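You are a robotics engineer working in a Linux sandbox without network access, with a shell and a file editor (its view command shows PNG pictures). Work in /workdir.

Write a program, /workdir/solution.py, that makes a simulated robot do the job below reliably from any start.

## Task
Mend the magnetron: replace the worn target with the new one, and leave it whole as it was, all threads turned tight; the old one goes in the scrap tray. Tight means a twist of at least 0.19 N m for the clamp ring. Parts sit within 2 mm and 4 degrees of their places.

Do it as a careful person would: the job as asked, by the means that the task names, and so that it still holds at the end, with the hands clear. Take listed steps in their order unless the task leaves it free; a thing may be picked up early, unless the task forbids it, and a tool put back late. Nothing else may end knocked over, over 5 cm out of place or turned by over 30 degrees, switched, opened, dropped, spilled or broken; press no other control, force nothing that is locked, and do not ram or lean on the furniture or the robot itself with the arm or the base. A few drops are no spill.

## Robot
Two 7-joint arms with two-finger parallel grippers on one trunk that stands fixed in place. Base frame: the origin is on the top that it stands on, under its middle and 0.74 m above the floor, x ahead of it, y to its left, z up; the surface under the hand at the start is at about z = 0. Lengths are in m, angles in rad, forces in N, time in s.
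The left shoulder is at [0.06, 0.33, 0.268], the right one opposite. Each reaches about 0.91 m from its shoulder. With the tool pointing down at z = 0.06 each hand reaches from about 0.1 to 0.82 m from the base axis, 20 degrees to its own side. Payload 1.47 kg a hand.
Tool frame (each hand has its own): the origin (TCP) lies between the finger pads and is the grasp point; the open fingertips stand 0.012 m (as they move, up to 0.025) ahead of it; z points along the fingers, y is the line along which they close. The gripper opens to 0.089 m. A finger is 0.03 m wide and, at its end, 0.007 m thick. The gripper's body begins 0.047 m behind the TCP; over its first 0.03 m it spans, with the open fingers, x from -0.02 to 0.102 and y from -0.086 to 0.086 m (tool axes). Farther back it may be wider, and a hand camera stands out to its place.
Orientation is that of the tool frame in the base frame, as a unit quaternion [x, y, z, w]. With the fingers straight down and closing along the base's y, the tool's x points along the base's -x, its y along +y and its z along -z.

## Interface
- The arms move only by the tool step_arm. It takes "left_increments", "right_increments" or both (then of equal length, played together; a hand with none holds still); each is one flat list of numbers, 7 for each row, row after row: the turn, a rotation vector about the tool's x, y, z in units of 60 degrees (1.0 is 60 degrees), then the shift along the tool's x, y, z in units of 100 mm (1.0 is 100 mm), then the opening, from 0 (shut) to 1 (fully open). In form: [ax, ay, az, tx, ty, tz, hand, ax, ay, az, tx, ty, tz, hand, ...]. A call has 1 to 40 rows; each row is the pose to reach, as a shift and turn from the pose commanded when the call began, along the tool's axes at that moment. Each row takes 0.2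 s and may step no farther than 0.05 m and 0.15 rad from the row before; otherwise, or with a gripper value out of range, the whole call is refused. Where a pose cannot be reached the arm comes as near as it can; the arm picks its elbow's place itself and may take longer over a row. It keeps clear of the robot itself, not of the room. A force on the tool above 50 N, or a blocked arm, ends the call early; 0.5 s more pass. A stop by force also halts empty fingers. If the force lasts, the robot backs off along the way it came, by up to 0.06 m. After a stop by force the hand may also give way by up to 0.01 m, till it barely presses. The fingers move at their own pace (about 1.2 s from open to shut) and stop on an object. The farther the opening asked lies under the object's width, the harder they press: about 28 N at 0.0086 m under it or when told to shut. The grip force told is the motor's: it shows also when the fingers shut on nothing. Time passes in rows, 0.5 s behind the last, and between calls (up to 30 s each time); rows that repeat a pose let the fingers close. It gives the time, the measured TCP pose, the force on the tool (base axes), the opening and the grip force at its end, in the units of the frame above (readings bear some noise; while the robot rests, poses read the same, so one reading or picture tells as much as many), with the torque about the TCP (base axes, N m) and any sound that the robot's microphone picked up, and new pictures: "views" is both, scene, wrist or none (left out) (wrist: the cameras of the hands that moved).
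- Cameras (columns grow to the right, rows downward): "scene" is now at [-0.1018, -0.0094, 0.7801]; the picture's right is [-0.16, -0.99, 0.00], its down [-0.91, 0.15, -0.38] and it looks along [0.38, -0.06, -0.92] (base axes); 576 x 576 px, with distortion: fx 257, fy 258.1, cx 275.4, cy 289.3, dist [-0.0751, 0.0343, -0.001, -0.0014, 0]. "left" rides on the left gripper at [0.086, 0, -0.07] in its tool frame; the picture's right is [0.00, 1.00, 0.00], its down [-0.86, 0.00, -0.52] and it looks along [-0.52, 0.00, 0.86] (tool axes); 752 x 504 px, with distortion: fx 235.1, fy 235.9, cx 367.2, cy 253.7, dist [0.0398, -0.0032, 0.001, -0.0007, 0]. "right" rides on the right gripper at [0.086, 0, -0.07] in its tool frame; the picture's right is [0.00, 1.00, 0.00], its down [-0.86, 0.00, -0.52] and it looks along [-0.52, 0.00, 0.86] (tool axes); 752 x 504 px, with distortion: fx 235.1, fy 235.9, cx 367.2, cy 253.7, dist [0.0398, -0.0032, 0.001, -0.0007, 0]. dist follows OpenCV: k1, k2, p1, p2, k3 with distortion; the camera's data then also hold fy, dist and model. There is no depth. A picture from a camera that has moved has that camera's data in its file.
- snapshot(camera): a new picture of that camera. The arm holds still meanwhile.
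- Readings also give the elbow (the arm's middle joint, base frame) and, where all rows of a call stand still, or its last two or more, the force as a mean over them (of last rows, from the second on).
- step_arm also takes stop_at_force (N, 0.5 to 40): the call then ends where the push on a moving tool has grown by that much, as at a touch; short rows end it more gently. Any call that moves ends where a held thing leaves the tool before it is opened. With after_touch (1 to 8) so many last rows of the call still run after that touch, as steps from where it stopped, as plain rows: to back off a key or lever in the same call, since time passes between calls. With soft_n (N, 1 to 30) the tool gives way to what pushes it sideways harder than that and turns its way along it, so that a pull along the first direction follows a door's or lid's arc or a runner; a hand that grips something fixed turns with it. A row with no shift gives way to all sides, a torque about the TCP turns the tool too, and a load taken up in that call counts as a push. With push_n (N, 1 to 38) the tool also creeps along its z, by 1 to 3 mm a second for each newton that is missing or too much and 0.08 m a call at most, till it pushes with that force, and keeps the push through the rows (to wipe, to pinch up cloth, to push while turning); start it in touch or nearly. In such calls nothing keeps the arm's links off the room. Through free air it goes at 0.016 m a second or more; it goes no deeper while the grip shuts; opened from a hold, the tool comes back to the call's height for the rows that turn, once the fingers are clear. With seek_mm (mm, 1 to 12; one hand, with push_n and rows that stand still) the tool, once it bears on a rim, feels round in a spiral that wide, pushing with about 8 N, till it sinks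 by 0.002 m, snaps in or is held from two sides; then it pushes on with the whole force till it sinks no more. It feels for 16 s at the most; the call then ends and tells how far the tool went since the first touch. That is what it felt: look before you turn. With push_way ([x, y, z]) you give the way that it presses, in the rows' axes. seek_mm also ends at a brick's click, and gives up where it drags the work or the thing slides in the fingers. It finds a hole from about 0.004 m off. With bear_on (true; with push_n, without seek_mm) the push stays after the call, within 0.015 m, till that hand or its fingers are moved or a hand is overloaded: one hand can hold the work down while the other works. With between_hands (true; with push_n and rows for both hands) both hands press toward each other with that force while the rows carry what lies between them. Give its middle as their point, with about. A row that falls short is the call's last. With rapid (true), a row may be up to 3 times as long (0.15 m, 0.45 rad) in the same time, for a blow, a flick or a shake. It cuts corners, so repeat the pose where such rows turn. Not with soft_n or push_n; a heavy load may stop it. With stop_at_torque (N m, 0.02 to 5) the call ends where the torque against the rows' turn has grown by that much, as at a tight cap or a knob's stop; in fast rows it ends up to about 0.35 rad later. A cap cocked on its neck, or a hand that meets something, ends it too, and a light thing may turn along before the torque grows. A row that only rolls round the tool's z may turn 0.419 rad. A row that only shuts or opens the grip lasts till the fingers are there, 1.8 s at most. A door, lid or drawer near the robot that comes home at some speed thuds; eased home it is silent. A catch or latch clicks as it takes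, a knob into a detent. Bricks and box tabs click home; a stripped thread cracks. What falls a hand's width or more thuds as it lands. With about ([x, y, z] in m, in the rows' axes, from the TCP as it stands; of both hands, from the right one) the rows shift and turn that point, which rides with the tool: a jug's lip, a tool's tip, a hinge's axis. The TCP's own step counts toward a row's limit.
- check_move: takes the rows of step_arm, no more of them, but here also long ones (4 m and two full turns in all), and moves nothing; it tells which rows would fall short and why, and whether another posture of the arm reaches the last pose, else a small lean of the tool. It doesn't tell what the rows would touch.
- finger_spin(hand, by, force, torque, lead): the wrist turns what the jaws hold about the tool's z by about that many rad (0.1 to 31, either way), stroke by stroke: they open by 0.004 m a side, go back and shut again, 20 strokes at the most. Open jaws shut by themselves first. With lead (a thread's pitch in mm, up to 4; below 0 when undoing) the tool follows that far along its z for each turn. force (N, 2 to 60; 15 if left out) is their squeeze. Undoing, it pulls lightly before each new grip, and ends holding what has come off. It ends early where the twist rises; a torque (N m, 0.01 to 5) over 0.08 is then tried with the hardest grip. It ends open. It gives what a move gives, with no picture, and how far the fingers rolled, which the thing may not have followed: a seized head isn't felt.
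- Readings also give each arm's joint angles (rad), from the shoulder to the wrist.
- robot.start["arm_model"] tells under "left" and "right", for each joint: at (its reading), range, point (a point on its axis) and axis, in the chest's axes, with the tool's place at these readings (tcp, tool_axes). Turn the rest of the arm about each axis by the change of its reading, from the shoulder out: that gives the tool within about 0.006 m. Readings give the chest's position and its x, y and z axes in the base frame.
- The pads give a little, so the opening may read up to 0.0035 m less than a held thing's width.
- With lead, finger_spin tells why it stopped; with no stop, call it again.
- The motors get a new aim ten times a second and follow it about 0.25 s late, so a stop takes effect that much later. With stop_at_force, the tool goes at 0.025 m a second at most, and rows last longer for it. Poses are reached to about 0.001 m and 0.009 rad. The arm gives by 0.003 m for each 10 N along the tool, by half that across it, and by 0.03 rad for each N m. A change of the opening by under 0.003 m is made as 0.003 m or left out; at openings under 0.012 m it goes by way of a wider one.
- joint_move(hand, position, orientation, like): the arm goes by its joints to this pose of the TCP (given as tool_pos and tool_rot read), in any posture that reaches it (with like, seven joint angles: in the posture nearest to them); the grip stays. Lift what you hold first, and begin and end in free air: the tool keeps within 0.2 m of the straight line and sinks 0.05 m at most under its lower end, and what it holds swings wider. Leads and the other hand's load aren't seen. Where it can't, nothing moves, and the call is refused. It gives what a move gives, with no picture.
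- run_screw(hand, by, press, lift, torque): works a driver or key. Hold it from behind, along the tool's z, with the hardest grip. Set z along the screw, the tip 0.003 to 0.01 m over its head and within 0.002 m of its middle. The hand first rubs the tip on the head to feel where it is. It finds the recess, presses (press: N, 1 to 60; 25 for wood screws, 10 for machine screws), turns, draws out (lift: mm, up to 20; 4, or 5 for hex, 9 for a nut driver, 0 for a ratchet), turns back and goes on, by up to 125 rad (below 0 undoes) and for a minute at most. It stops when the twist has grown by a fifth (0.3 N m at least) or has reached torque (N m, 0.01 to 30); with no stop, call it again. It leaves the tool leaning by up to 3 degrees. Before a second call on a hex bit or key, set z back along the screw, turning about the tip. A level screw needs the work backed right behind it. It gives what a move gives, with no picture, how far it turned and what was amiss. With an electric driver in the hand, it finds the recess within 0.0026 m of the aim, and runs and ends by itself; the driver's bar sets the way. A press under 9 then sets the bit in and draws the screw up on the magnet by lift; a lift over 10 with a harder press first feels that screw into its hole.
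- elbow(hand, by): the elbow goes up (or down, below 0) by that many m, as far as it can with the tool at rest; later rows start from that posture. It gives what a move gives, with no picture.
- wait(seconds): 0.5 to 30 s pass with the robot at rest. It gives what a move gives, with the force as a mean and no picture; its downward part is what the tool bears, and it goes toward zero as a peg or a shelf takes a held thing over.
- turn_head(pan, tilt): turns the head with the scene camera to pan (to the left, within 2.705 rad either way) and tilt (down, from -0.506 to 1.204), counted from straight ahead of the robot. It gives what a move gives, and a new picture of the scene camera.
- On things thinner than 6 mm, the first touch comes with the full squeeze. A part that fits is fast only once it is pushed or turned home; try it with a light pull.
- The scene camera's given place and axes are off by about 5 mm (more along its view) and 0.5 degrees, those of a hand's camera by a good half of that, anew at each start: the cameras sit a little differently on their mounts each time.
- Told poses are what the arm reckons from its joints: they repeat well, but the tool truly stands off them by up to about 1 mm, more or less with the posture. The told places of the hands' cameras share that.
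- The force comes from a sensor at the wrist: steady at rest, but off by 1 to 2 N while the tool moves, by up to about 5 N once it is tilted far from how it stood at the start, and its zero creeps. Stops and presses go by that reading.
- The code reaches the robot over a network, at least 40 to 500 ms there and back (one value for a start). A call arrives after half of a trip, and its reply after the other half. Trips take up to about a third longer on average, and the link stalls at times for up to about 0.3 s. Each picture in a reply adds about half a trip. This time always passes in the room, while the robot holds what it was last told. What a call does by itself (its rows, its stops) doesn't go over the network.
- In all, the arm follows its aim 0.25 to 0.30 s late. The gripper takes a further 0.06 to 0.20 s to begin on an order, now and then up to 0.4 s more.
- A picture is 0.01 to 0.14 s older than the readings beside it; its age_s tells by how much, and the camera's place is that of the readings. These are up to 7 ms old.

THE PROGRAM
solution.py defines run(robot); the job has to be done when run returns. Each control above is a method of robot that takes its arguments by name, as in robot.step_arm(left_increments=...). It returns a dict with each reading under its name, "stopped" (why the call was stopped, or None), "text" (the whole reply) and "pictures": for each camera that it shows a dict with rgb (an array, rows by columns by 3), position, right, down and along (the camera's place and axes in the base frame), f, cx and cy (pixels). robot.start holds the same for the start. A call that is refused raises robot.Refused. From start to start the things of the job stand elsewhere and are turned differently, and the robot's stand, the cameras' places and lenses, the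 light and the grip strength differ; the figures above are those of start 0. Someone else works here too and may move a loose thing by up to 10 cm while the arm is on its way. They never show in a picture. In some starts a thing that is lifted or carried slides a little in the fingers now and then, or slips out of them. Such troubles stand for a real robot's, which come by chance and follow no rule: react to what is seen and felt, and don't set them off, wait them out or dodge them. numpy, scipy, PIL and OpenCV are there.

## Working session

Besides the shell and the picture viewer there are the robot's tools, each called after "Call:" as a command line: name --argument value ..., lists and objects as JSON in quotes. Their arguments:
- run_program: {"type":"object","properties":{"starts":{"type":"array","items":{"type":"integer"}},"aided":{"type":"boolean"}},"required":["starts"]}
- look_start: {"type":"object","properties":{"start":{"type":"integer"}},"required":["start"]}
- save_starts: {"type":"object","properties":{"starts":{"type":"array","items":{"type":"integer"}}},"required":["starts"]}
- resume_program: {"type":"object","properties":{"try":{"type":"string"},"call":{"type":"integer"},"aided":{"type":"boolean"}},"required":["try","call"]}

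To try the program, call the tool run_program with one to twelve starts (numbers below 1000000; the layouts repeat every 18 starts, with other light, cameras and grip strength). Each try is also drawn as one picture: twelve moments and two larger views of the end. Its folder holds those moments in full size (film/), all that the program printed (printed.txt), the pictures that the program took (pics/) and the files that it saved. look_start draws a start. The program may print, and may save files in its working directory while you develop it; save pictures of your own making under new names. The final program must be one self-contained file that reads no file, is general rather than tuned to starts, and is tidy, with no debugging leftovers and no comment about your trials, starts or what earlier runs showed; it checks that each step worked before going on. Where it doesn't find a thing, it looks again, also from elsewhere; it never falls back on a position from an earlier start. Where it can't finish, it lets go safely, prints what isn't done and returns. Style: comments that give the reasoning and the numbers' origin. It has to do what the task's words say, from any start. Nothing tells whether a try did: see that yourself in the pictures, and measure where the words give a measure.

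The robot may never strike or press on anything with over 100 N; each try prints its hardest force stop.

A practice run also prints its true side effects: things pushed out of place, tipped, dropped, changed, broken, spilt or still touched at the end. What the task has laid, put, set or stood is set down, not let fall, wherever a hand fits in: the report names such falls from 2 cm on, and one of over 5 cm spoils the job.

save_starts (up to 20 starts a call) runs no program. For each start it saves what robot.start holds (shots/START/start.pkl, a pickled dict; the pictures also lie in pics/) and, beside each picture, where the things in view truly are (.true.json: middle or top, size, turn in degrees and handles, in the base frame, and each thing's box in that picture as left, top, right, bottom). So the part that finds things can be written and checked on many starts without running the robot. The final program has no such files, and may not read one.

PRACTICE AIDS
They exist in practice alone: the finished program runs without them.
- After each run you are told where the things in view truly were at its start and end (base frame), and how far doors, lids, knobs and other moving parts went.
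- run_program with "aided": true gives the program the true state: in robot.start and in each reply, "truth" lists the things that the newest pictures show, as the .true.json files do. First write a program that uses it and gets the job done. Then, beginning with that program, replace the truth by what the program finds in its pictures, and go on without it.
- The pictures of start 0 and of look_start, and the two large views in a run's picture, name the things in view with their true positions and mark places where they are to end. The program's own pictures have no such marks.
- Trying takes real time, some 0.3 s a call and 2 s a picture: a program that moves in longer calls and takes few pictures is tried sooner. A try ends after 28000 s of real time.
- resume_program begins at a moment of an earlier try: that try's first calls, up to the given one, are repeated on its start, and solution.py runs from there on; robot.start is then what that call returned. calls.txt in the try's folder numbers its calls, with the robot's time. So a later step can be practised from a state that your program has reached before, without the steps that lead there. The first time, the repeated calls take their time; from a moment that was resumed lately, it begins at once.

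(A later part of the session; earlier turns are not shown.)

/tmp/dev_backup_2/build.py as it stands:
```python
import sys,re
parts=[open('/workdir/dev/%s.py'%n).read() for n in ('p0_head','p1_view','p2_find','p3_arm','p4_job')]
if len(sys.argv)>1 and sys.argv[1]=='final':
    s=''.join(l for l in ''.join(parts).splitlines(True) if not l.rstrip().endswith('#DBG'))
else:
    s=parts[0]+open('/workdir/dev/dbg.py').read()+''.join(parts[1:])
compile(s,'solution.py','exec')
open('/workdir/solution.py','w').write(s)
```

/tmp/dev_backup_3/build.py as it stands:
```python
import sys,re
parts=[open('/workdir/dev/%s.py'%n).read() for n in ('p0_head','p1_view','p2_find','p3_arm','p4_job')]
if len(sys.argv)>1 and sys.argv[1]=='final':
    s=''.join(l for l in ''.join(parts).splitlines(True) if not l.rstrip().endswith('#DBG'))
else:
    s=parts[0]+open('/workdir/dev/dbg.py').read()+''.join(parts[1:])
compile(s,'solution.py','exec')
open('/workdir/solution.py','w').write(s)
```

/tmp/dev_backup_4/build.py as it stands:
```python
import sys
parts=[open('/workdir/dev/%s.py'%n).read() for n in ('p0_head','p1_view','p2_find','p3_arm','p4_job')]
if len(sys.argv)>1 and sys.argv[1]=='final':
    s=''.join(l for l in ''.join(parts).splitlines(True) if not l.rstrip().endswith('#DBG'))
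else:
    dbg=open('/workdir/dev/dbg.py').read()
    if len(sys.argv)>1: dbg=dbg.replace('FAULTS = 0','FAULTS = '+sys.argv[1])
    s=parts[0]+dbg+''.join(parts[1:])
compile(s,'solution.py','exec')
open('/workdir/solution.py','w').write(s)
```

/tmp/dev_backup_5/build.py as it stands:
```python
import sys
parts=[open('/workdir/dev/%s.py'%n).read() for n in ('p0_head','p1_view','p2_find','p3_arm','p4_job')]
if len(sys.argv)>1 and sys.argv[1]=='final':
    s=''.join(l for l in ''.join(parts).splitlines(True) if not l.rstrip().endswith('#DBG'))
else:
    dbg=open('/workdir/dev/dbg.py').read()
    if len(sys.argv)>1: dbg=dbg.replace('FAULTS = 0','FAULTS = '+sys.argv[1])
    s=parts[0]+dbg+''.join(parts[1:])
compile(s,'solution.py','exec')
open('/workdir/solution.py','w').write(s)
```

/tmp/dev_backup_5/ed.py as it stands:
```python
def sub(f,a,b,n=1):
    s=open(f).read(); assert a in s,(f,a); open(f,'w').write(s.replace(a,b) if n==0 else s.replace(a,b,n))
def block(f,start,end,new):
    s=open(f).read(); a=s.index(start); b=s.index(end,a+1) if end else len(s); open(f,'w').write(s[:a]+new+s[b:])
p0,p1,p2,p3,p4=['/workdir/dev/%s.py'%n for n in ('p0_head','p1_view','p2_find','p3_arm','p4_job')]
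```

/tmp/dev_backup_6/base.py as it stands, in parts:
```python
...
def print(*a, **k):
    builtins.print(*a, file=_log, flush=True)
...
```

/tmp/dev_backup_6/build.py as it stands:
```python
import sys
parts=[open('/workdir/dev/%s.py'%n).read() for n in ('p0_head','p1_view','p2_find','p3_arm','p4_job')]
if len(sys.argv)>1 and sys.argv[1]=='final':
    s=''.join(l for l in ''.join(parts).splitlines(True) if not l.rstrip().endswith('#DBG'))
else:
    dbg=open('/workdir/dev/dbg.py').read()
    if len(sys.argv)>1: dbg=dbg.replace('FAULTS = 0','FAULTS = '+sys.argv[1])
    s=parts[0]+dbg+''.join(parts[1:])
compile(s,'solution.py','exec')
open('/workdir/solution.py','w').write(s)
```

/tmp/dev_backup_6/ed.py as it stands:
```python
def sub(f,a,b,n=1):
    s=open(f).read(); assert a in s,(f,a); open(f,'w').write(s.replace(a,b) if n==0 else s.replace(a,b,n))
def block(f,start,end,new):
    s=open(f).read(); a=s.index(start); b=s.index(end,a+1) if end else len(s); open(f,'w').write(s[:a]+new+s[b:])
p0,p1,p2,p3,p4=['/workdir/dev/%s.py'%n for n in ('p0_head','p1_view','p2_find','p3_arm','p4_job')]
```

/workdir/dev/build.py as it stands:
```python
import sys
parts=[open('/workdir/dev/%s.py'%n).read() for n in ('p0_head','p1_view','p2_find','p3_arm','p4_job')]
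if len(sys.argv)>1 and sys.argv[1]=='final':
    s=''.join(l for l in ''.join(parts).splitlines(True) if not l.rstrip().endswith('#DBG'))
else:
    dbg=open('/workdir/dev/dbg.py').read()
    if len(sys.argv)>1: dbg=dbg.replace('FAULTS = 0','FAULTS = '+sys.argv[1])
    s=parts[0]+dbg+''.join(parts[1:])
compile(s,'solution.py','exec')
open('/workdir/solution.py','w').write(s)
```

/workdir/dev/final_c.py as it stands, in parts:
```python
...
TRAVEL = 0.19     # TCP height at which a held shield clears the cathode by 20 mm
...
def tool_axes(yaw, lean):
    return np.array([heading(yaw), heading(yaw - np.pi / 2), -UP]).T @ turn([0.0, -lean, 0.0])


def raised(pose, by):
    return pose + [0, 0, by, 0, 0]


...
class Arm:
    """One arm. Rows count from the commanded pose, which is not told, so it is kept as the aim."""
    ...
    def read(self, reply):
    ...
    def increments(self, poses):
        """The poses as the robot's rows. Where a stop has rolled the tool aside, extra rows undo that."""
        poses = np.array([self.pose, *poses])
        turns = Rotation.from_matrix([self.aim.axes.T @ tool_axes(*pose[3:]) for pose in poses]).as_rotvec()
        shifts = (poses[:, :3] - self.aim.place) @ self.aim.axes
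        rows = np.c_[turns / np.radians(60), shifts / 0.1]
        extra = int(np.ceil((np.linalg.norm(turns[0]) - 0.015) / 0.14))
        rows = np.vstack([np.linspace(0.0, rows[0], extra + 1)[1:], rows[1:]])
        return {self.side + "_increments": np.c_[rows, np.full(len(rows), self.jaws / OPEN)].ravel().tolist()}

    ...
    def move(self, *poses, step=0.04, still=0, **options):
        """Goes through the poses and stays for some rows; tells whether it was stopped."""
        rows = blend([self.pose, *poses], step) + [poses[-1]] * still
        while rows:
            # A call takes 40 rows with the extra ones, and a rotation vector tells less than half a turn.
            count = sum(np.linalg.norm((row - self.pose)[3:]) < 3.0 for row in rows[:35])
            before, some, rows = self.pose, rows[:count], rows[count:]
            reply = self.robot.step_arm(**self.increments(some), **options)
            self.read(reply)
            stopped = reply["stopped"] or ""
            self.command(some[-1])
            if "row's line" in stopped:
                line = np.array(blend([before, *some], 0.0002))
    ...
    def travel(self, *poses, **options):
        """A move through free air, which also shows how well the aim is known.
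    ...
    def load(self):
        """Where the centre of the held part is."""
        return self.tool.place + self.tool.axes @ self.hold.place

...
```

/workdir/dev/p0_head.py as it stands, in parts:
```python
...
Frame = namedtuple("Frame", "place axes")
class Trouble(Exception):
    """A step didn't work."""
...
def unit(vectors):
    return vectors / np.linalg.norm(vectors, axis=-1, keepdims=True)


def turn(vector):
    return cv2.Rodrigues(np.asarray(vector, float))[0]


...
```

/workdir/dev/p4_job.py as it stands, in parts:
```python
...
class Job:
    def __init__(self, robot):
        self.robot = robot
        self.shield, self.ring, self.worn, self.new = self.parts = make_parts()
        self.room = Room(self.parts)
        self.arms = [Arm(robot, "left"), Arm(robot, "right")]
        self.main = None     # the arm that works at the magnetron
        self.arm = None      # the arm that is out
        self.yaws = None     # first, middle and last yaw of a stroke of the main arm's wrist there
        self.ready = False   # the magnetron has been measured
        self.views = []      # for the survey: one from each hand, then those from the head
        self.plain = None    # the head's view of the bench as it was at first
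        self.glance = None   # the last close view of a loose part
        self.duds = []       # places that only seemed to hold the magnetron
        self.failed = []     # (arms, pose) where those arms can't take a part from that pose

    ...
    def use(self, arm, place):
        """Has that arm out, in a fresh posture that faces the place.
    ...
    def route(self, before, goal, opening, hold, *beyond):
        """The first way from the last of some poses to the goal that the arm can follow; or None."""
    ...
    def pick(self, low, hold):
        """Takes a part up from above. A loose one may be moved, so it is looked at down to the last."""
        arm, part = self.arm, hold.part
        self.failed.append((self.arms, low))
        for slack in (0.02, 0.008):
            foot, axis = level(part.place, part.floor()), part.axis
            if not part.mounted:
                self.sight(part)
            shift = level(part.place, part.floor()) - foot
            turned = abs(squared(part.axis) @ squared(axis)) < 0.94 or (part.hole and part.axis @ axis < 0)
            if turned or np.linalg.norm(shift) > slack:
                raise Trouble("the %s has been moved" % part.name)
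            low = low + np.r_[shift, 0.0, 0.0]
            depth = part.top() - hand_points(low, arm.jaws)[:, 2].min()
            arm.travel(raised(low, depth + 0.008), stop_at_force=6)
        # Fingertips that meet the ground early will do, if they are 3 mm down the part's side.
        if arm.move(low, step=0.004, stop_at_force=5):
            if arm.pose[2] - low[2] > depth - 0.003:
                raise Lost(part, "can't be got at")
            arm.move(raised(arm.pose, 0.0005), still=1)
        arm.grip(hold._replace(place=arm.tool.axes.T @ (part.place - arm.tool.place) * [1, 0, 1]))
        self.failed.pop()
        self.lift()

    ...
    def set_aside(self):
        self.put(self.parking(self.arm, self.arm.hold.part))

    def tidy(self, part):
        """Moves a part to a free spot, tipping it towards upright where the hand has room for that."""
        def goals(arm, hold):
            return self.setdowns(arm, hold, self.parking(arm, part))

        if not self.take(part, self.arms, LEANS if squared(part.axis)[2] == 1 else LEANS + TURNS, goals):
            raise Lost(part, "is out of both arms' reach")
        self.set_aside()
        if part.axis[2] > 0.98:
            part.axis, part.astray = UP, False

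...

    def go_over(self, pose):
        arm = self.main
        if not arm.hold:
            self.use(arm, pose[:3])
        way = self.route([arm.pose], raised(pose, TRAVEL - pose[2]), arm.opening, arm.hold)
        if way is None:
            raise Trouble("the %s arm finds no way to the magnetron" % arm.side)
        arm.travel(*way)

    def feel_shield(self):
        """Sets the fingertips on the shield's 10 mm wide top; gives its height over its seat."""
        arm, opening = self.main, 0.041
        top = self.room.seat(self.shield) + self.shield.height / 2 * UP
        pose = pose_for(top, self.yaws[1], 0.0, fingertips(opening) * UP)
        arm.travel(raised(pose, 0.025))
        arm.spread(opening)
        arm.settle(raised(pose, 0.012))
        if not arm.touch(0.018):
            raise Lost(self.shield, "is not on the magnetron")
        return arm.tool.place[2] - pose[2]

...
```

```bash
cd /workdir; d=runs/039_start6006; sed -n 195,290p $d/calls.txt | awk '{printf "%s:%s ", $1, $4} END{print ""}'; for f in $(ls $d/pics/*.json | sort -t/ -k4 -n); do echo "$(basename $f) $(python3 -c "
import json,sys,numpy as np
j=json.load(open('$f')); r=j['right']; print(j['position'], 'yaw %.0f'%np.degrees(np.arctan2(r[0],-r[1])))")"; done | tail -36; python3 dev/build.py
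```

```text
195:check_move 196:step_arm 197:joint_move 198:joint_move 199:joint_move 200:joint_move 201:joint_move 202:joint_move 203:step_arm 204:check_move 205:check_move 206:step_arm 207:step_arm 208:step_arm 209:step_arm 210:step_arm 211:step_arm 212:step_arm 213:step_arm 214:check_move 215:check_move 216:check_move 217:step_arm 218:check_move 219:step_arm 220:step_arm 221:step_arm 222:step_arm 223:step_arm 224:step_arm 225:step_arm 226:step_arm 227:check_move 228:step_arm 229:joint_move 230:joint_move 231:step_arm 232:check_move 233:check_move 234:step_arm 235:step_arm 236:step_arm 237:step_arm 238:step_arm 239:step_arm 240:step_arm 241:step_arm 242:check_move 243:check_move 244:check_move 245:step_arm 246:check_move 247:step_arm 248:step_arm 249:step_arm 250:step_arm 251:step_arm 252:step_arm 253:check_move 254:step_arm 255:joint_move 256:joint_move 257:step_arm 258:check_move 259:check_move 260:step_arm 261:step_arm 262:step_arm 263:step_arm 264:step_arm 265:step_arm 266:step_arm 267:step_arm 268:check_move 269:check_move 270:check_move 271:step_arm 272:check_move 273:step_arm 274:step_arm 275:step_arm 276:step_arm 277:step_arm 278:step_arm 279:step_arm 280:step_arm 281:check_move 282:step_arm 283:joint_move 284:joint_move 285:step_arm 286:check_move 287:check_move 288:step_arm 289:step_arm 290:step_arm 
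036_left.json [0.2261, -0.2299, 0.2496] yaw -20
039_left.json [0.16, -0.1153, 0.249] yaw 80
066_left.json [0.2238, -0.1586, 0.1956] yaw 30
084_left.json [0.3743, -0.1448, 0.1713] yaw -30
096_left.json [0.2243, -0.1583, 0.207] yaw 30
171_left.json [0.4337, 0.0357, 0.1563] yaw -30
189_left.json [0.2752, 0.0422, 0.1617] yaw -0
197_left.json [0.275, 0.0428, 0.1612] yaw -0
198_left.json [0.275, 0.0428, 0.1612] yaw -0
217_right.json [0.3585, -0.3549, 0.1755] yaw -0
219_right.json [0.3578, -0.355, 0.1281] yaw -0
232_right.json [0.2592, -0.1582, 0.1572] yaw 135
246_left.json [0.237, -0.2431, 0.1561] yaw -165
248_left.json [0.2336, -0.2423, 0.1084] yaw -165
266_left.json [0.2352, -0.2435, 0.1573] yaw -165
276_left.json [0.2363, -0.2445, 0.1561] yaw -165
278_left.json [0.2363, -0.2445, 0.1088] yaw -165
294_left.json [0.2354, -0.2433, 0.1566] yaw -165
303_left.json [0.237, -0.2436, 0.1563] yaw -165
305_left.json [0.2362, -0.2433, 0.1085] yaw -165
323_left.json [0.2355, -0.2437, 0.1573] yaw -165
333_left.json [0.2352, -0.2438, 0.1559] yaw -165
335_left.json [0.235, -0.2431, 0.1086] yaw -165
351_left.json [0.2357, -0.2439, 0.1576] yaw -165
360_left.json [0.2356, -0.2444, 0.1565] yaw -165
362_left.json [0.2363, -0.2447, 0.109] yaw -165
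378_left.json [0.2371, -0.2432, 0.1579] yaw -165
387_left.json [0.2362, -0.2436, 0.1563] yaw -165
390_left.json [0.2366, -0.243, 0.1091] yaw -165
405_left.json [0.2348, -0.2445, 0.1568] yaw -165
415_left.json [0.2365, -0.2435, 0.1566] yaw -165
417_left.json [0.2362, -0.2441, 0.1089] yaw -165
432_left.json [0.236, -0.2438, 0.1573] yaw -165
442_left.json [0.2361, -0.2438, 0.1551] yaw -165
444_left.json [0.2359, -0.2442, 0.1077] yaw -165
459_left.json [0.2356, -0.2436, 0.1562] yaw -165
```

View /workdir/runs/039_start6006/film.png

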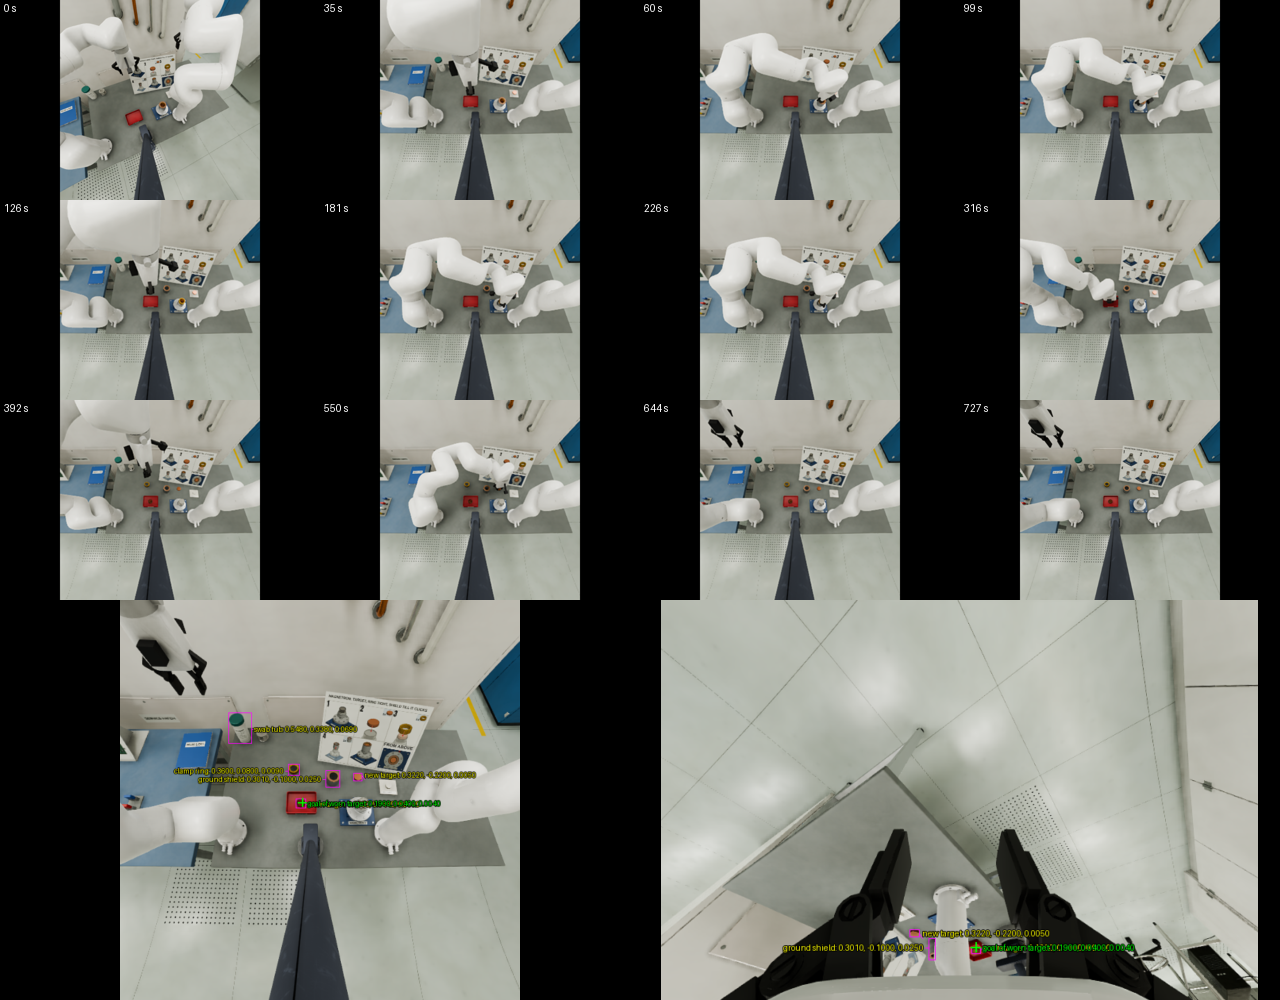

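```bash
cd /workdir; cat > solution.py <<'E'
import numpy as np
from scipy.spatial.transform import Rotation
def run(robot):
    s=robot.start
    P=np.array(s['left_tool_pos']); A=Rotation.from_quat(s['left_tool_rot']).as_matrix()
    yaw0=np.degrees(np.arctan2(A[0,1],-A[1,1])); print(P,yaw0,s['left_joint angles'])
    op=s['left_opening']/0.0887*0
    def rows(pts,wrap):
        out=[]
        for p,yaw in pts:
            a=-(yaw-yaw0)
            if wrap: a=(a+180)%360-180
            out+=[0,0,a/60,*((np.array(p)-P)@A/0.1),op]
        return [float(v) for v in out]
    goal=np.array([.15,-.2,.19])
    few=[((P+goal)/2+[0,0,.07],(yaw0+30)/2),(goal,30)]
    many=[(P+(goal-P)*t+[0,0,.07*np.sin(np.pi*t)],yaw0+(30-yaw0)*t) for t in np.linspace(0,1,30)[1:]]
    for name,pts,wrap in (('few wrapped',few,1),('few unwrapped',few,0),('many wrapped',many,1),('many unwrapped',many,0)):
        try: print(name,':',robot.check_move(left_increments=rows(pts,wrap))['text'][:260])
        except robot.Refused as e: print(name,'refused',e)
E
```

```text
(no output)
```

Call:
resume_program --try "039_start6006" --call 240

```text
start 6006: the program ran to its end; ended at 452 s after 4 calls; force stops 0; side effects: mg target is still touched; picture: runs/040_start6006/film.png
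truly, at the start (base frame, m): new target middle [0.273, -0.355, 0.023], turned -93.0 degrees; clamp ring middle [0.15, -0.2, 0.121], turned -90.0 degrees; ground shield middle [0.15, -0.2, 0.11], turned -90.0 degrees; worn target middle [0.15, -0.2, 0.123], turned -90.0 degrees; scrap top [0.19, 0.04, 0.004], turned -90.0 degrees; leaflet middle [0.467, -0.257, 0.133], turned -100.0 degrees; scrap tray middle [0.19, 0.04, 0.011], turned -90.0 degrees; target rest middle [0.27, -0.355, 0.009], turned -93.0 degrees
truly, at the end (base frame, m): new target middle [0.322, -0.22, 0.005], turned 42.0 degrees; clamp ring middle [0.36, 0.08, 0.009], turned 180.0 degrees; ground shield middle [0.301, -0.1, 0.025], turned -150.0 degrees; worn target middle [0.19, 0.044, 0.009], turned -45.0 degrees; scrap top [0.19, 0.04, 0.004], turned -90.0 degrees; target rest middle [0.27, -0.356, 0.009], turned -93.0 degrees; leaflet middle [0.467, -0.257, 0.133], turned -100.0 degrees; scrap tray middle [0.19, 0.04, 0.011], turned -90.0 degrees
[ 0.3206 -0.2206  0.0267] -165.05313975364461 [1.105, 0.719, 0.03, 1.614, -0.026, 0.812, -1.735]
few wrapped : left hand would fall short: row 2 (row 2: joint 7 at its end (1 is at the shoulder); short by 0.011 m and 0.541 rad; another posture of the arm reaches the last pose)
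few unwrapped : every row is in reach
many wrapped : left hand would fall short: row 27 (row 27: the arm would meet the other arm; short by 0.004 m and 4.311 rad; another posture of the arm reaches the last pose)
many unwrapped : every row is in reach
```

```bash
cd /workdir; python3 - <<'E'
exec(open('dev/ed.py').read())
sub(p3,'''        shifts = (poses[:, :3] - self.aim.place) @ self.aim.axes
''','''        # Past half a turn these vectors point the short way round, but the wrist has to go the long way.
        wrapped = turns @ self.aim.axes[2] * (poses[:, 3] - self.pose[3]) < -1
        turns[wrapped] -= 2 * np.pi * unit(turns[wrapped])
        shifts = (poses[:, :3] - self.aim.place) @ self.aim.axes
''')
sub(p3,'''# A call takes 40 rows with the extra ones, and a rotation vector tells less than half a turn.''','''# A call takes 40 rows with the extra ones. Within half a turn, their vectors stay evenly spaced.''')
block(p4,'    def go_over(self','    def feel_shield','''    def go_over(self, pose):
        """Comes over the magnetron: with a part by the low, direct way, or else from a fresh posture."""
        arm, goal = self.main, raised(pose, TRAVEL - pose[2])
        way = arm.hold and self.route([arm.pose], goal, arm.opening, arm.hold)
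        if not way:
            self.use(arm, pose[:3])
            way = self.route([arm.pose], goal, arm.opening, arm.hold)
        if not way:
            raise Trouble("the %s arm finds no way to the magnetron" % arm.side)
        arm.travel(*way)

''')
sub(p4,'''        self.failed.pop()
''','')
sub(p4,'''        self.set_aside()
        if part.axis[2] > 0.98:''','''        self.set_aside()
        self.failed.pop()   # that grip has worked, and the next quarter turn may need it again
        if part.axis[2] > 0.98:''')
sub(p4,'''        self.failed = []     # (arms, pose) where those arms can't take a part from that pose''','''        self.grips = []      # (arms, pose) of those tried, so that a second go differs from the first''')
sub(p4,'self.failed','self.grips',0)
E
python3 dev/build.py final && python3 dev/lint.py; diff dev/final_d.py solution.py; python3 - <<'E'
import sys,numpy as np,importlib.util
from scipy.spatial.transform import Rotation
spec=importlib.util.spec_from_file_location('S','/workdir/solution.py'); S=importlib.util.module_from_spec(spec); sys.modules['S']=S; spec.loader.exec_module(S)
rng=np.random.default_rng(0); worst=0; jump=0; bad=0
for k in range(3000):
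    a=S.Arm.__new__(S.Arm); a.side='left'; a.jaws=0.05
    p=np.r_[0.3,0,0.1,rng.uniform(-3,3),rng.choice([0,0,-.5,.5,-1.05])]; a.pose=p
    a.aim=S.Frame(p[:3],S.turn(rng.normal(0,.003,3))@S.tool_axes(*p[3:]))
    q=np.r_[0.2,0.1,0.2,p[3]+rng.choice([np.pi,-np.pi,rng.uniform(-5.5,5.5)]),rng.choice([0,0,-.5,.5,p[4]])]
    poses=list(np.linspace(p,q,31)[1:]); r=np.array(a.increments(poses)['left_increments']).reshape(-1,7)[-30:,:3]*np.radians(60)
    worst=max(worst,max(np.abs(a.aim.axes@S.turn(v)-S.tool_axes(*x[3:])).max() for v,x in zip(r,poses)))
    j=np.linalg.norm(np.diff(r,axis=0),axis=1).max(); jump=max(jump,j); bad+=j>2
print('pose error',worst,'largest step',jump,'jumps',bad)
E
python3 dev/build.py 3
```

```text
undefined []
unused []
self? []
long []
539a540,542
>         # Past half a turn these vectors point the short way round, but the wrist has to go the long way.
>         wrapped = turns @ self.aim.axes[2] * (poses[:, 3] - self.pose[3]) < -1
>         turns[wrapped] -= 2 * np.pi * unit(turns[wrapped])
582c585
<             # A call takes 40 rows with the extra ones, and a rotation vector tells less than half a turn.
---
>             # A call takes 40 rows with the extra ones. Within half a turn, their vectors stay evenly spaced.
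845c848
<         self.failed = []     # (arms, pose) where those arms can't take a part from that pose
---
>         self.grips = []      # (arms, pose) of those tried, so that a second go differs from the first
1136c1139
<                                 for arms, other in self.failed if arm in arms)
---
>                                 for arms, other in self.grips if arm in arms)
1179c1182
<             self.failed.append(([arm], low))
---
>             self.grips.append(([arm], low))
1193c1196
<         self.failed.append((self.arms, low))
---
>         self.grips.append((self.arms, low))
1211d1213
<         self.failed.pop()
1264a1267
>         self.grips.pop()   # that grip has worked, and the next quarter turn may need it again
1275,1276c1278,1281
<         arm = self.main
<         if not arm.hold:
---
>         """Comes over the magnetron: with a part by the low, direct way, or else from a fresh posture."""
>         arm, goal = self.main, raised(pose, TRAVEL - pose[2])
>         way = arm.hold and self.route([arm.pose], goal, arm.opening, arm.hold)
>         if not way:
1278,1279c1283,1284
<         way = self.route([arm.pose], raised(pose, TRAVEL - pose[2]), arm.opening, arm.hold)
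<         if way is None:
---
>             way = self.route([arm.pose], goal, arm.opening, arm.hold)
>         if not way:
pose error 3.066991105526995e-15 largest step 0.6667346309037115 jumps 0
```

Call:
run_program --starts '[6006,7002,7004,7010,7012,7014,7003,7005,7007,7015,7018,7019]' --aided true

```text
start 6006: the program ran to its end; ended at 715 s after 369 calls; force stops 0; side effects: none; picture: runs/041_start6006/film.png
truly, at the start (base frame, m): new target middle [0.273, -0.355, 0.023], turned -93.0 degrees; clamp ring middle [0.15, -0.2, 0.121], turned -90.0 degrees; ground shield middle [0.15, -0.2, 0.11], turned -90.0 degrees; worn target middle [0.15, -0.2, 0.123], turned -90.0 degrees; scrap top [0.19, 0.04, 0.004], turned -90.0 degrees; leaflet middle [0.467, -0.257, 0.133], turned -100.0 degrees; scrap tray middle [0.19, 0.04, 0.011], turned -90.0 degrees; target rest middle [0.27, -0.355, 0.009], turned -93.0 degrees
truly, at the end (base frame, m): new target middle [0.15, -0.2, 0.123], turned -123.0 degrees; clamp ring middle [0.15, -0.2, 0.121], turned -113.0 degrees; ground shield middle [0.15, -0.2, 0.11], turned -91.0 degrees; worn target middle [0.191, 0.043, 0.009], turned -45.0 degrees; scrap top [0.19, 0.04, 0.004], turned -90.0 degrees; swab tub middle [0.548, 0.338, 0.069], turned -93.0 degrees
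Trouble: the new target is out of reach.
The clamp ring takes a twist of 0.32 N m.
The shield is home, within 0.1 mm of its old height.

start 7002: the program ran to its end; ended at 1178 s after 602 calls; force stops 0; side effects: none; picture: runs/041_start7002/film.png
truly, at the start (base frame, m): new target middle [0.273, -0.216, 0.023], turned -113.0 degrees; clamp ring middle [0.15, -0.1, 0.121], turned -90.0 degrees; ground shield middle [0.15, -0.1, 0.11], turned -90.0 degrees; worn target middle [0.15, -0.1, 0.123], turned -90.0 degrees; scrap top [0.19, 0.14, 0.004], turned -90.0 degrees; leaflet middle [0.487, -0.003, 0.133], turned -85.0 degrees; target rest middle [0.27, -0.215, 0.009], turned -113.0 degrees
truly, at the end (base frame, m): new target middle [0.15, -0.1, 0.123], turned -65.0 degrees; clamp ring middle [0.15, -0.1, 0.121], turned -87.0 degrees; ground shield middle [0.15, -0.1, 0.11], turned -23.0 degrees; worn target middle [0.198, 0.14, 0.009], turned -46.0 degrees; scrap top [0.19, 0.14, 0.004], turned -90.0 degrees; swab tub middle [0.548, 0.438, 0.069], turned -93.0 degrees
Trouble: the clamp ring slipped out of the fingers.
Trouble: the clamp ring slipped out of the fingers.
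Trouble: the new target slipped out of the fingers.
Trouble: the new target slipped out of the fingers.
The clamp ring takes a twist of 0.29 N m.
Trouble: the shield is not where it was.
The shield is home, within 0.1 mm of its old height.

start 7004: the program ran to its end; ended at 1110 s after 629 calls; force stops 0; side effects: none; picture: runs/041_start7004/film.png
truly, at the start (base frame, m): new target middle [0.219, -0.363, 0.023], turned -56.0 degrees; clamp ring middle [0.15, -0.2, 0.121], turned -90.0 degrees; ground shield middle [0.15, -0.2, 0.11], turned -90.0 degrees; worn target middle [0.15, -0.2, 0.123], turned -90.0 degrees; scrap top [0.19, 0.04, 0.004], turned -90.0 degrees; leaflet middle [0.476, -0.313, 0.133], turned -98.0 degrees; target rest middle [0.216, -0.365, 0.009], turned -56.0 degrees; vacuum fitting middle [0.552, 0.244, 0.02], turned -93.0 degrees; scrap tray middle [0.19, 0.04, 0.011], turned -90.0 degrees; swab tub middle [0.548, 0.338, 0.069], turned -93.0 degrees
truly, at the end (base frame, m): new target middle [0.15, -0.2, 0.123], turned -86.0 degrees; clamp ring middle [0.15, -0.2, 0.121], turned -123.0 degrees; ground shield middle [0.15, -0.2, 0.11], turned -91.0 degrees; worn target middle [0.195, 0.04, 0.009], turned 120.0 degrees; scrap top [0.189, 0.047, 0.004], turned -91.0 degrees; swab tub middle [0.548, 0.338, 0.069], turned -93.0 degrees
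Trouble: the clamp ring slipped out of the fingers.
Trouble: the worn target slipped out of the fingers.
Trouble: the worn target slipped out of the fingers.
Trouble: the worn target is not where it was.
Trouble: the worn target slipped out of the fingers.
Trouble: the new target is out of reach.
The clamp ring takes a twist of 0.29 N m.
The shield is home, within 0.1 mm of its old height.

start 7010: the program ran to its end; ended at 4734 s after 2392 calls; force stops 0; side effects: none; picture: runs/041_start7010/film.png
truly, at the start (base frame, m): new target middle [0.236, -0.433, 0.023], turned -70.0 degrees; clamp ring middle [0.15, -0.2, 0.121], turned -90.0 degrees; ground shield middle [0.15, -0.2, 0.11], turned -90.0 degrees; worn target middle [0.15, -0.2, 0.123], turned -90.0 degrees; scrap top [0.19, 0.04, 0.004], turned -90.0 degrees; leaflet middle [0.467, -0.305, 0.133], turned -98.0 degrees; target rest middle [0.233, -0.434, 0.009], turned -70.0 degrees; scrap tray middle [0.19, 0.04, 0.011], turned -90.0 degrees
truly, at the end (base frame, m): new target middle [0.15, -0.2, 0.123], turned -4.0 degrees; clamp ring middle [0.15, -0.2, 0.121], turned -154.0 degrees; ground shield middle [0.21, -0.031, 0.036], turned 124.0 degrees; worn target middle [0.188, 0.051, 0.009], turned -45.0 degrees; scrap top [0.186, 0.058, 0.004], turned -90.0 degrees; swab tub middle [0.548, 0.338, 0.069], turned -93.0 degrees
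Trouble: the clamp ring slipped out of the fingers.
Trouble: the new target is out of reach.
Trouble: the new target slipped out of the fingers.
The clamp ring takes a twist of 0.32 N m.
Trouble: the shield slipped out of the fingers.
Trouble: the shield is out of both arms' reach.
Trouble: the shield is nowhere in sight.
Trouble: the shield is nowhere in sight.
Trouble: the shield is nowhere in sight.
Trouble: the shield is nowhere in sight.
Trouble: the shield is nowhere in sight.
Trouble: the shield is nowhere in sight.
Trouble: the shield is nowhere in sight.
Traceback (most recent call last):
  File "solution.py", line 1691, in run
    job.work()
    ~~~~~~~~^^
  File "solution.py", line 1655, in work
    self.step()
    ~~~~~~~~~^^
  File "solution.py", line 1618, in step
    self.search(lost[0])
    ~~~~~~~~~~~^^^^^^^^^
  File "solution.py", line 1047, in search
    if view and self.recognise(part, view):
                ~~~~~~~~~~~~~~^^^^^^^^^^^^
  File "solution.py", line 1068, in recognise
    fit = identify(view, part, axes, floors)
  File "solution.py", line 450, in identify
    rough = match(view, part, part.place, 0.02, axes, floors)[:6]
            ~~~~~^^^^^^^^^^^^^^^^^^^^^^^^^^^^^^^^^^^^^^^^^^^^
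  File "solution.py", line 379, in match
    found = [max((best_place(axis, floor) for floor in floors), key=lambda fit: fit.score) for axis in axes]
             ~~~^^^^^^^^^^^^^^^^^^^^^^^^^^^^^^^^^^^^^^^^^^^^^^^^^^^^^^^^^^^^^^^^^^^^^^^^^^
  File "solution.py", line 379, in <genexpr>
    found = [max((best_place(axis, floor) for floor in floors), key=lambda fit: fit.score) for axis in axes]
                  ~~~~~~~~~~^^^^^^^^^^^^^
  File "solution.py", line 372, in best_place
    edges = np.nan_to_num(view.sample(view.edges, places[:, None] + points))
                          ~~~~~~~~~~~^^^^^^^^^^^^^^^^^^^^^^^^^^^^^^^^^^^^^^
  File "solution.py", line 250, in sample
    values = cv2.remap(image, grid, None, cv2.INTER_LINEAR, borderValue=(np.nan,) * 4)
cv2.error: OpenCV(4.12.0) /io/opencv/modules/imgproc/src/imgwarp.cpp:1703: error: (-215:Assertion failed) !_map1.empty() in function 'remap'

Stopped: OpenCV(4.12.0) /io/opencv/modules/imgproc/src/imgwarp.cpp:1703: error: (-215:Assertion failed) !_map1.empty() in function 'remap'
. Not done: pressing the shield home.

start 7012: the program ran to its end; ended at 1787 s after 826 calls; force stops 0; side effects: none; picture: runs/041_start7012/film.png
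truly, at the start (base frame, m): new target middle [0.097, -0.215, 0.023], turned -122.0 degrees; clamp ring middle [0.15, 0.0, 0.121], turned -90.0 degrees; ground shield middle [0.15, 0.0, 0.11], turned -90.0 degrees; worn target middle [0.15, 0.0, 0.123], turned -90.0 degrees; scrap top [0.19, 0.24, 0.004], turned -90.0 degrees; leaflet middle [0.492, -0.118, 0.133], turned -91.0 degrees; scrap tray middle [0.19, 0.24, 0.011], turned -90.0 degrees; vacuum fitting middle [0.552, 0.444, 0.02], turned -93.0 degrees; swab tub middle [0.548, 0.538, 0.069], turned -93.0 degrees
truly, at the end (base frame, m): new target middle [0.15, 0.0, 0.123], turned -113.0 degrees; clamp ring middle [0.15, 0.0, 0.121], turned -158.0 degrees; ground shield middle [0.15, 0.0, 0.11], turned -75.0 degrees; worn target middle [0.185, 0.235, 0.009], turned -135.0 degrees; scrap top [0.19, 0.24, 0.004], turned -90.0 degrees
Trouble: the new target is out of reach.
The clamp ring takes a twist of 0.33 N m.
Trouble: the shield slipped out of the fingers.
Trouble: the shield slipped out of the fingers.
Trouble: the shield is not between the fingers.
Trouble: the shield is not where it was.
Trouble: the right arm falls short.
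Trouble: the shield slipped out of the fingers.
Trouble: the shield is not where it was.
The shield is home, within 0.2 mm of its old height.

start 7014: the program ran to its end; ended at 1166 s after 604 calls; force stops 0; side effects: none; picture: runs/041_start7014/film.png
truly, at the start (base frame, m): new target middle [0.273, -0.355, 0.023], turned -93.0 degrees; clamp ring middle [0.15, -0.2, 0.121], turned -90.0 degrees; ground shield middle [0.15, -0.2, 0.11], turned -90.0 degrees; worn target middle [0.15, -0.2, 0.123], turned -90.0 degrees; scrap top [0.19, 0.04, 0.004], turned -90.0 degrees; leaflet middle [0.467, -0.257, 0.133], turned -100.0 degrees; target rest middle [0.27, -0.355, 0.009], turned -93.0 degrees; scrap tray middle [0.19, 0.04, 0.011], turned -90.0 degrees
truly, at the end (base frame, m): new target middle [0.15, -0.2, 0.123], turned -138.0 degrees; clamp ring middle [0.15, -0.2, 0.121], turned 26.0 degrees; ground shield middle [0.15, -0.2, 0.11], turned -126.0 degrees; worn target middle [0.194, 0.04, 0.009], turned 144.0 degrees; scrap top [0.19, 0.044, 0.004], turned -90.0 degrees; swab tub middle [0.548, 0.338, 0.069], turned -93.0 degrees
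Trouble: the shield slipped out of the fingers.
Trouble: the clamp ring slipped out of the fingers.
Trouble: the worn target slipped out of the fingers.
Trouble: the worn target can't be got at.
Trouble: the new target is out of reach.
Trouble: the clamp ring is not where it was.
The clamp ring takes a twist of 0.32 N m.
The shield is home, within 0.1 mm of its old height.

start 7003: the program ran to its end; ended at 159 s after 83 calls; force stops 0; side effects: none; picture: runs/041_start7003/film.png
truly, at the start (base frame, m): new target middle [0.126, 0.045, 0.023], turned -64.0 degrees; clamp ring middle [0.15, 0.2, 0.121], turned -90.0 degrees; ground shield middle [0.15, 0.2, 0.11], turned -90.0 degrees; worn target middle [0.15, 0.2, 0.123], turned -90.0 degrees; leaflet middle [0.434, 0.263, 0.133], turned -77.0 degrees; vacuum fitting middle [0.552, 0.644, 0.02], turned -93.0 degrees; swab tub middle [0.548, 0.738, 0.069], turned -93.0 degrees
truly, at the end (base frame, m): new target middle [0.126, 0.045, 0.023], turned -64.0 degrees; clamp ring middle [0.15, 0.2, 0.121], turned -90.0 degrees; ground shield middle [0.24, 0.15, 0.029], turned 40.0 degrees; worn target middle [0.15, 0.2, 0.123], turned -90.0 degrees; scrap top [0.19, 0.44, 0.004], turned -90.0 degrees
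Trouble: the shield slipped out of the fingers.
Traceback (most recent call last):
  File "solution.py", line 1691, in run
    job.work()
    ~~~~~~~~^^
  File "solution.py", line 1655, in work
    self.step()
    ~~~~~~~~~^^
  File "solution.py", line 1618, in step
    self.search(lost[0])
    ~~~~~~~~~~~^^^^^^^^^
  File "solution.py", line 1047, in search
    if view and self.recognise(part, view):
                ~~~~~~~~~~~~~~^^^^^^^^^^^^
  File "solution.py", line 1068, in recognise
    fit = identify(view, part, axes, floors)
  File "solution.py", line 450, in identify
    rough = match(view, part, part.place, 0.02, axes, floors)[:6]
            ~~~~~^^^^^^^^^^^^^^^^^^^^^^^^^^^^^^^^^^^^^^^^^^^^
  File "solution.py", line 379, in match
    found = [max((best_place(axis, floor) for floor in floors), key=lambda fit: fit.score) for axis in axes]
             ~~~^^^^^^^^^^^^^^^^^^^^^^^^^^^^^^^^^^^^^^^^^^^^^^^^^^^^^^^^^^^^^^^^^^^^^^^^^^
  File "solution.py", line 379, in <genexpr>
    found = [max((best_place(axis, floor) for floor in floors), key=lambda fit: fit.score) for axis in axes]
                  ~~~~~~~~~~^^^^^^^^^^^^^
  File "solution.py", line 372, in best_place
    edges = np.nan_to_num(view.sample(view.edges, places[:, None] + points))
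                          ~~~~~~~~~~~^^^^^^^^^^^^^^^^^^^^^^^^^^^^^^^^^^^^^^
  File "solution.py", line 250, in sample
    values = cv2.remap(image, grid, None, cv2.INTER_LINEAR, borderValue=(np.nan,) * 4)
cv2.error: OpenCV(4.12.0) /io/opencv/modules/imgproc/src/imgwarp.cpp:1703: error: (-215:Assertion failed) !_map1.empty() in function 'remap'

Stopped: OpenCV(4.12.0) /io/opencv/modules/imgproc/src/imgwarp.cpp:1703: error: (-215:Assertion failed) !_map1.empty() in function 'remap'
. Not done: scrapping the worn target, fitting the new target, tightening the clamp ring on it, pressing the shield home.

start 7005: the program ran to its end; ended at 1024 s after 500 calls; force stops 0; side effects: none; picture: runs/041_start7005/film.png
truly, at the start (base frame, m): new target middle [0.21, 0.013, 0.023], turned -79.0 degrees; clamp ring middle [0.15, 0.2, 0.121], turned -90.0 degrees; ground shield middle [0.15, 0.2, 0.11], turned -90.0 degrees; worn target middle [0.15, 0.2, 0.123], turned -90.0 degrees; scrap top [0.19, 0.44, 0.004], turned -90.0 degrees; target rest middle [0.207, 0.012, 0.009], turned -79.0 degrees; leaflet middle [0.443, 0.252, 0.133], turned -97.0 degrees; swab tub middle [0.548, 0.738, 0.069], turned -93.0 degrees; scrap tray middle [0.19, 0.44, 0.011], turned -90.0 degrees; vacuum fitting middle [0.552, 0.644, 0.02], turned -93.0 degrees
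truly, at the end (base frame, m): new target middle [0.15, 0.2, 0.123], turned -151.0 degrees; clamp ring middle [0.15, 0.2, 0.121], turned 137.0 degrees; ground shield middle [0.15, 0.2, 0.11], turned 60.0 degrees; worn target middle [0.199, 0.457, 0.009], turned -30.0 degrees; scrap top [0.19, 0.44, 0.004], turned -90.0 degrees
Trouble: the shield slipped out of the fingers.
Trouble: the shield slipped out of the fingers.
Trouble: the shield has been moved.
Trouble: the clamp ring slipped out of the fingers.
The clamp ring takes a twist of 0.34 N m.
The shield is home, within 0.1 mm of its old height.

start 7007: the program ran to its end; ended at 1021 s after 571 calls; force stops 0; side effects: none; picture: runs/041_start7007/film.png
truly, at the start (base frame, m): new target middle [0.212, -0.032, 0.023], turned -84.0 degrees; clamp ring middle [0.15, 0.2, 0.121], turned -90.0 degrees; ground shield middle [0.15, 0.2, 0.11], turned -90.0 degrees; worn target middle [0.15, 0.2, 0.123], turned -90.0 degrees; scrap top [0.19, 0.44, 0.004], turned -90.0 degrees; leaflet middle [0.439, 0.277, 0.133], turned -76.0 degrees; swab tub middle [0.548, 0.738, 0.069], turned -93.0 degrees; vacuum fitting middle [0.552, 0.644, 0.02], turned -93.0 degrees; scrap tray middle [0.19, 0.44, 0.011], turned -90.0 degrees; target rest middle [0.209, -0.032, 0.009], turned -84.0 degrees
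truly, at the end (base frame, m): new target middle [0.15, 0.2, 0.123], turned 80.0 degrees; clamp ring middle [0.15, 0.2, 0.121], turned -116.0 degrees; ground shield middle [0.15, 0.2, 0.11], turned -90.0 degrees; worn target middle [0.196, 0.458, 0.009], turned -16.0 degrees; scrap top [0.19, 0.44, 0.004], turned -90.0 degrees
Trouble: the worn target slipped out of the fingers.
Trouble: the new target slipped out of the fingers.
Trouble: the new target slipped out of the fingers.
Trouble: the new target slipped out of the fingers.
The clamp ring takes a twist of 0.29 N m.
The shield is home, within 0.0 mm of its old height.

start 7015: the program ran to its end; ended at 950 s after 447 calls; force stops 0; side effects: none; picture: runs/041_start7015/film.png
truly, at the start (base frame, m): new target middle [0.16, 0.031, 0.023], turned -62.0 degrees; clamp ring middle [0.15, 0.2, 0.121], turned -90.0 degrees; ground shield middle [0.15, 0.2, 0.11], turned -90.0 degrees; worn target middle [0.15, 0.2, 0.123], turned -90.0 degrees; scrap top [0.19, 0.44, 0.004], turned -90.0 degrees; leaflet middle [0.463, 0.3, 0.133], turned -95.0 degrees; scrap tray middle [0.19, 0.44, 0.011], turned -90.0 degrees; target rest middle [0.158, 0.03, 0.009], turned -62.0 degrees; vacuum fitting middle [0.552, 0.644, 0.02], turned -93.0 degrees; swab tub middle [0.548, 0.738, 0.069], turned -93.0 degrees
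truly, at the end (base frame, m): new target middle [0.15, 0.2, 0.123], turned -136.0 degrees; clamp ring middle [0.15, 0.2, 0.121], turned 64.0 degrees; ground shield middle [0.15, 0.2, 0.11], turned -87.0 degrees; worn target middle [0.199, 0.462, 0.009], turned -12.0 degrees; scrap top [0.19, 0.44, 0.004], turned -90.0 degrees
Trouble: the clamp ring slipped out of the fingers.
Trouble: the worn target slipped out of the fingers.
The clamp ring takes a twist of 0.32 N m.
The shield is home, within 0.2 mm of its old height.

start 7018: the program ran to its end; ended at 1198 s after 680 calls; force stops 0; side effects: none; picture: runs/041_start7018/film.png
truly, at the start (base frame, m): new target middle [0.242, -0.345, 0.023], turned -112.0 degrees; clamp ring middle [0.15, -0.1, 0.121], turned -90.0 degrees; ground shield middle [0.15, -0.1, 0.11], turned -90.0 degrees; worn target middle [0.15, -0.1, 0.123], turned -90.0 degrees; scrap top [0.19, 0.14, 0.004], turned -90.0 degrees; leaflet middle [0.487, -0.231, 0.133], turned -94.0 degrees; scrap tray middle [0.19, 0.14, 0.011], turned -90.0 degrees; target rest middle [0.239, -0.344, 0.009], turned -112.0 degrees
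truly, at the end (base frame, m): new target middle [0.15, -0.1, 0.123], turned -49.0 degrees; clamp ring middle [0.15, -0.1, 0.121], turned -23.0 degrees; ground shield middle [0.15, -0.1, 0.11], turned -91.0 degrees; worn target middle [0.213, 0.139, 0.009], turned -53.0 degrees; scrap top [0.214, 0.138, 0.004], turned -90.0 degrees; swab tub middle [0.548, 0.438, 0.069], turned -93.0 degrees
Trouble: the worn target slipped out of the fingers.
Trouble: the worn target is not between the fingers.
Trouble: the worn target is not where it was.
Trouble: the worn target slipped out of the fingers.
Trouble: the worn target slipped out of the fingers.
Trouble: the new target slipped out of the fingers.
Trouble: the new target slipped out of the fingers.
The clamp ring takes a twist of 0.29 N m.
The shield is home, within 0.1 mm of its old height.

start 7019: the program ran to its end; ended at 1586 s after 893 calls; force stops 0; side effects: mg scrap was pushed out of place; picture: runs/041_start7019/film.png
truly, at the start (base frame, m): new target middle [0.138, -0.027, 0.023], turned -127.0 degrees; clamp ring middle [0.15, 0.2, 0.121], turned -90.0 degrees; ground shield middle [0.15, 0.2, 0.11], turned -90.0 degrees; worn target middle [0.15, 0.2, 0.123], turned -90.0 degrees; scrap top [0.19, 0.44, 0.004], turned -90.0 degrees; leaflet middle [0.447, 0.226, 0.133], turned -81.0 degrees; scrap tray middle [0.19, 0.44, 0.011], turned -90.0 degrees; target rest middle [0.136, -0.025, 0.009], turned -127.0 degrees
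truly, at the end (base frame, m): new target middle [0.138, -0.027, 0.023], turned -127.0 degrees; clamp ring middle [0.3, -0.08, 0.009], turned 9.0 degrees; ground shield middle [0.28, 0.062, 0.025], turned -29.0 degrees; worn target middle [0.266, 0.222, 0.009], turned 84.0 degrees; scrap top [0.264, 0.258, 0.004], turned -79.0 degrees
Trouble: the clamp ring slipped out of the fingers.
Trouble: the worn target slipped out of the fingers.
Trouble: the worn target is out of both arms' reach.
Trouble: the worn target slipped out of the fingers.
Trouble: the worn target can't be got at.
Trouble: the worn target can't be got at.
Trouble: the worn target can't be got at.
Trouble: the worn target can't be got at.
Trouble: the worn target can't be got at.
Trouble: the worn target can't be got at.
Trouble: the worn target can't be got at.
Trouble: the worn target can't be got at.
Traceback (most recent call last):
  File "solution.py", line 1691, in run
    job.work()
    ~~~~~~~~^^
  File "solution.py", line 1655, in work
    self.step()
    ~~~~~~~~~^^
  File "solution.py", line 1620, in step
    self.tidy(misplaced[0])
    ~~~~~~~~~^^^^^^^^^^^^^^
  File "solution.py", line 1326, in tidy
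    if not self.take(part, self.arms, LEANS if squared(part.axis)[2] == 1 else LEANS + TURNS, goals):
           ~~~~~~~~~^^^^^^^^^^^^^^^^^^^^^^^^^^^^^^^^^^^^^^^^^^^^^^^^^^^^^^^^^^^^^^^^^^^^^^^^^^^^^^^^
  File "solution.py", line 1242, in take
    self.pick(low, hold)
    ~~~~~~~~~^^^^^^^^^^^
  File "solution.py", line 1273, in pick
    raise Lost(part, "can't be got at")
<run_path>.Lost: the worn target can't be got at
Stopped: the worn target can't be got at. Not done: scrapping the worn target, fitting the new target, tightening the clamp ring on it, pressing the shield home.
```

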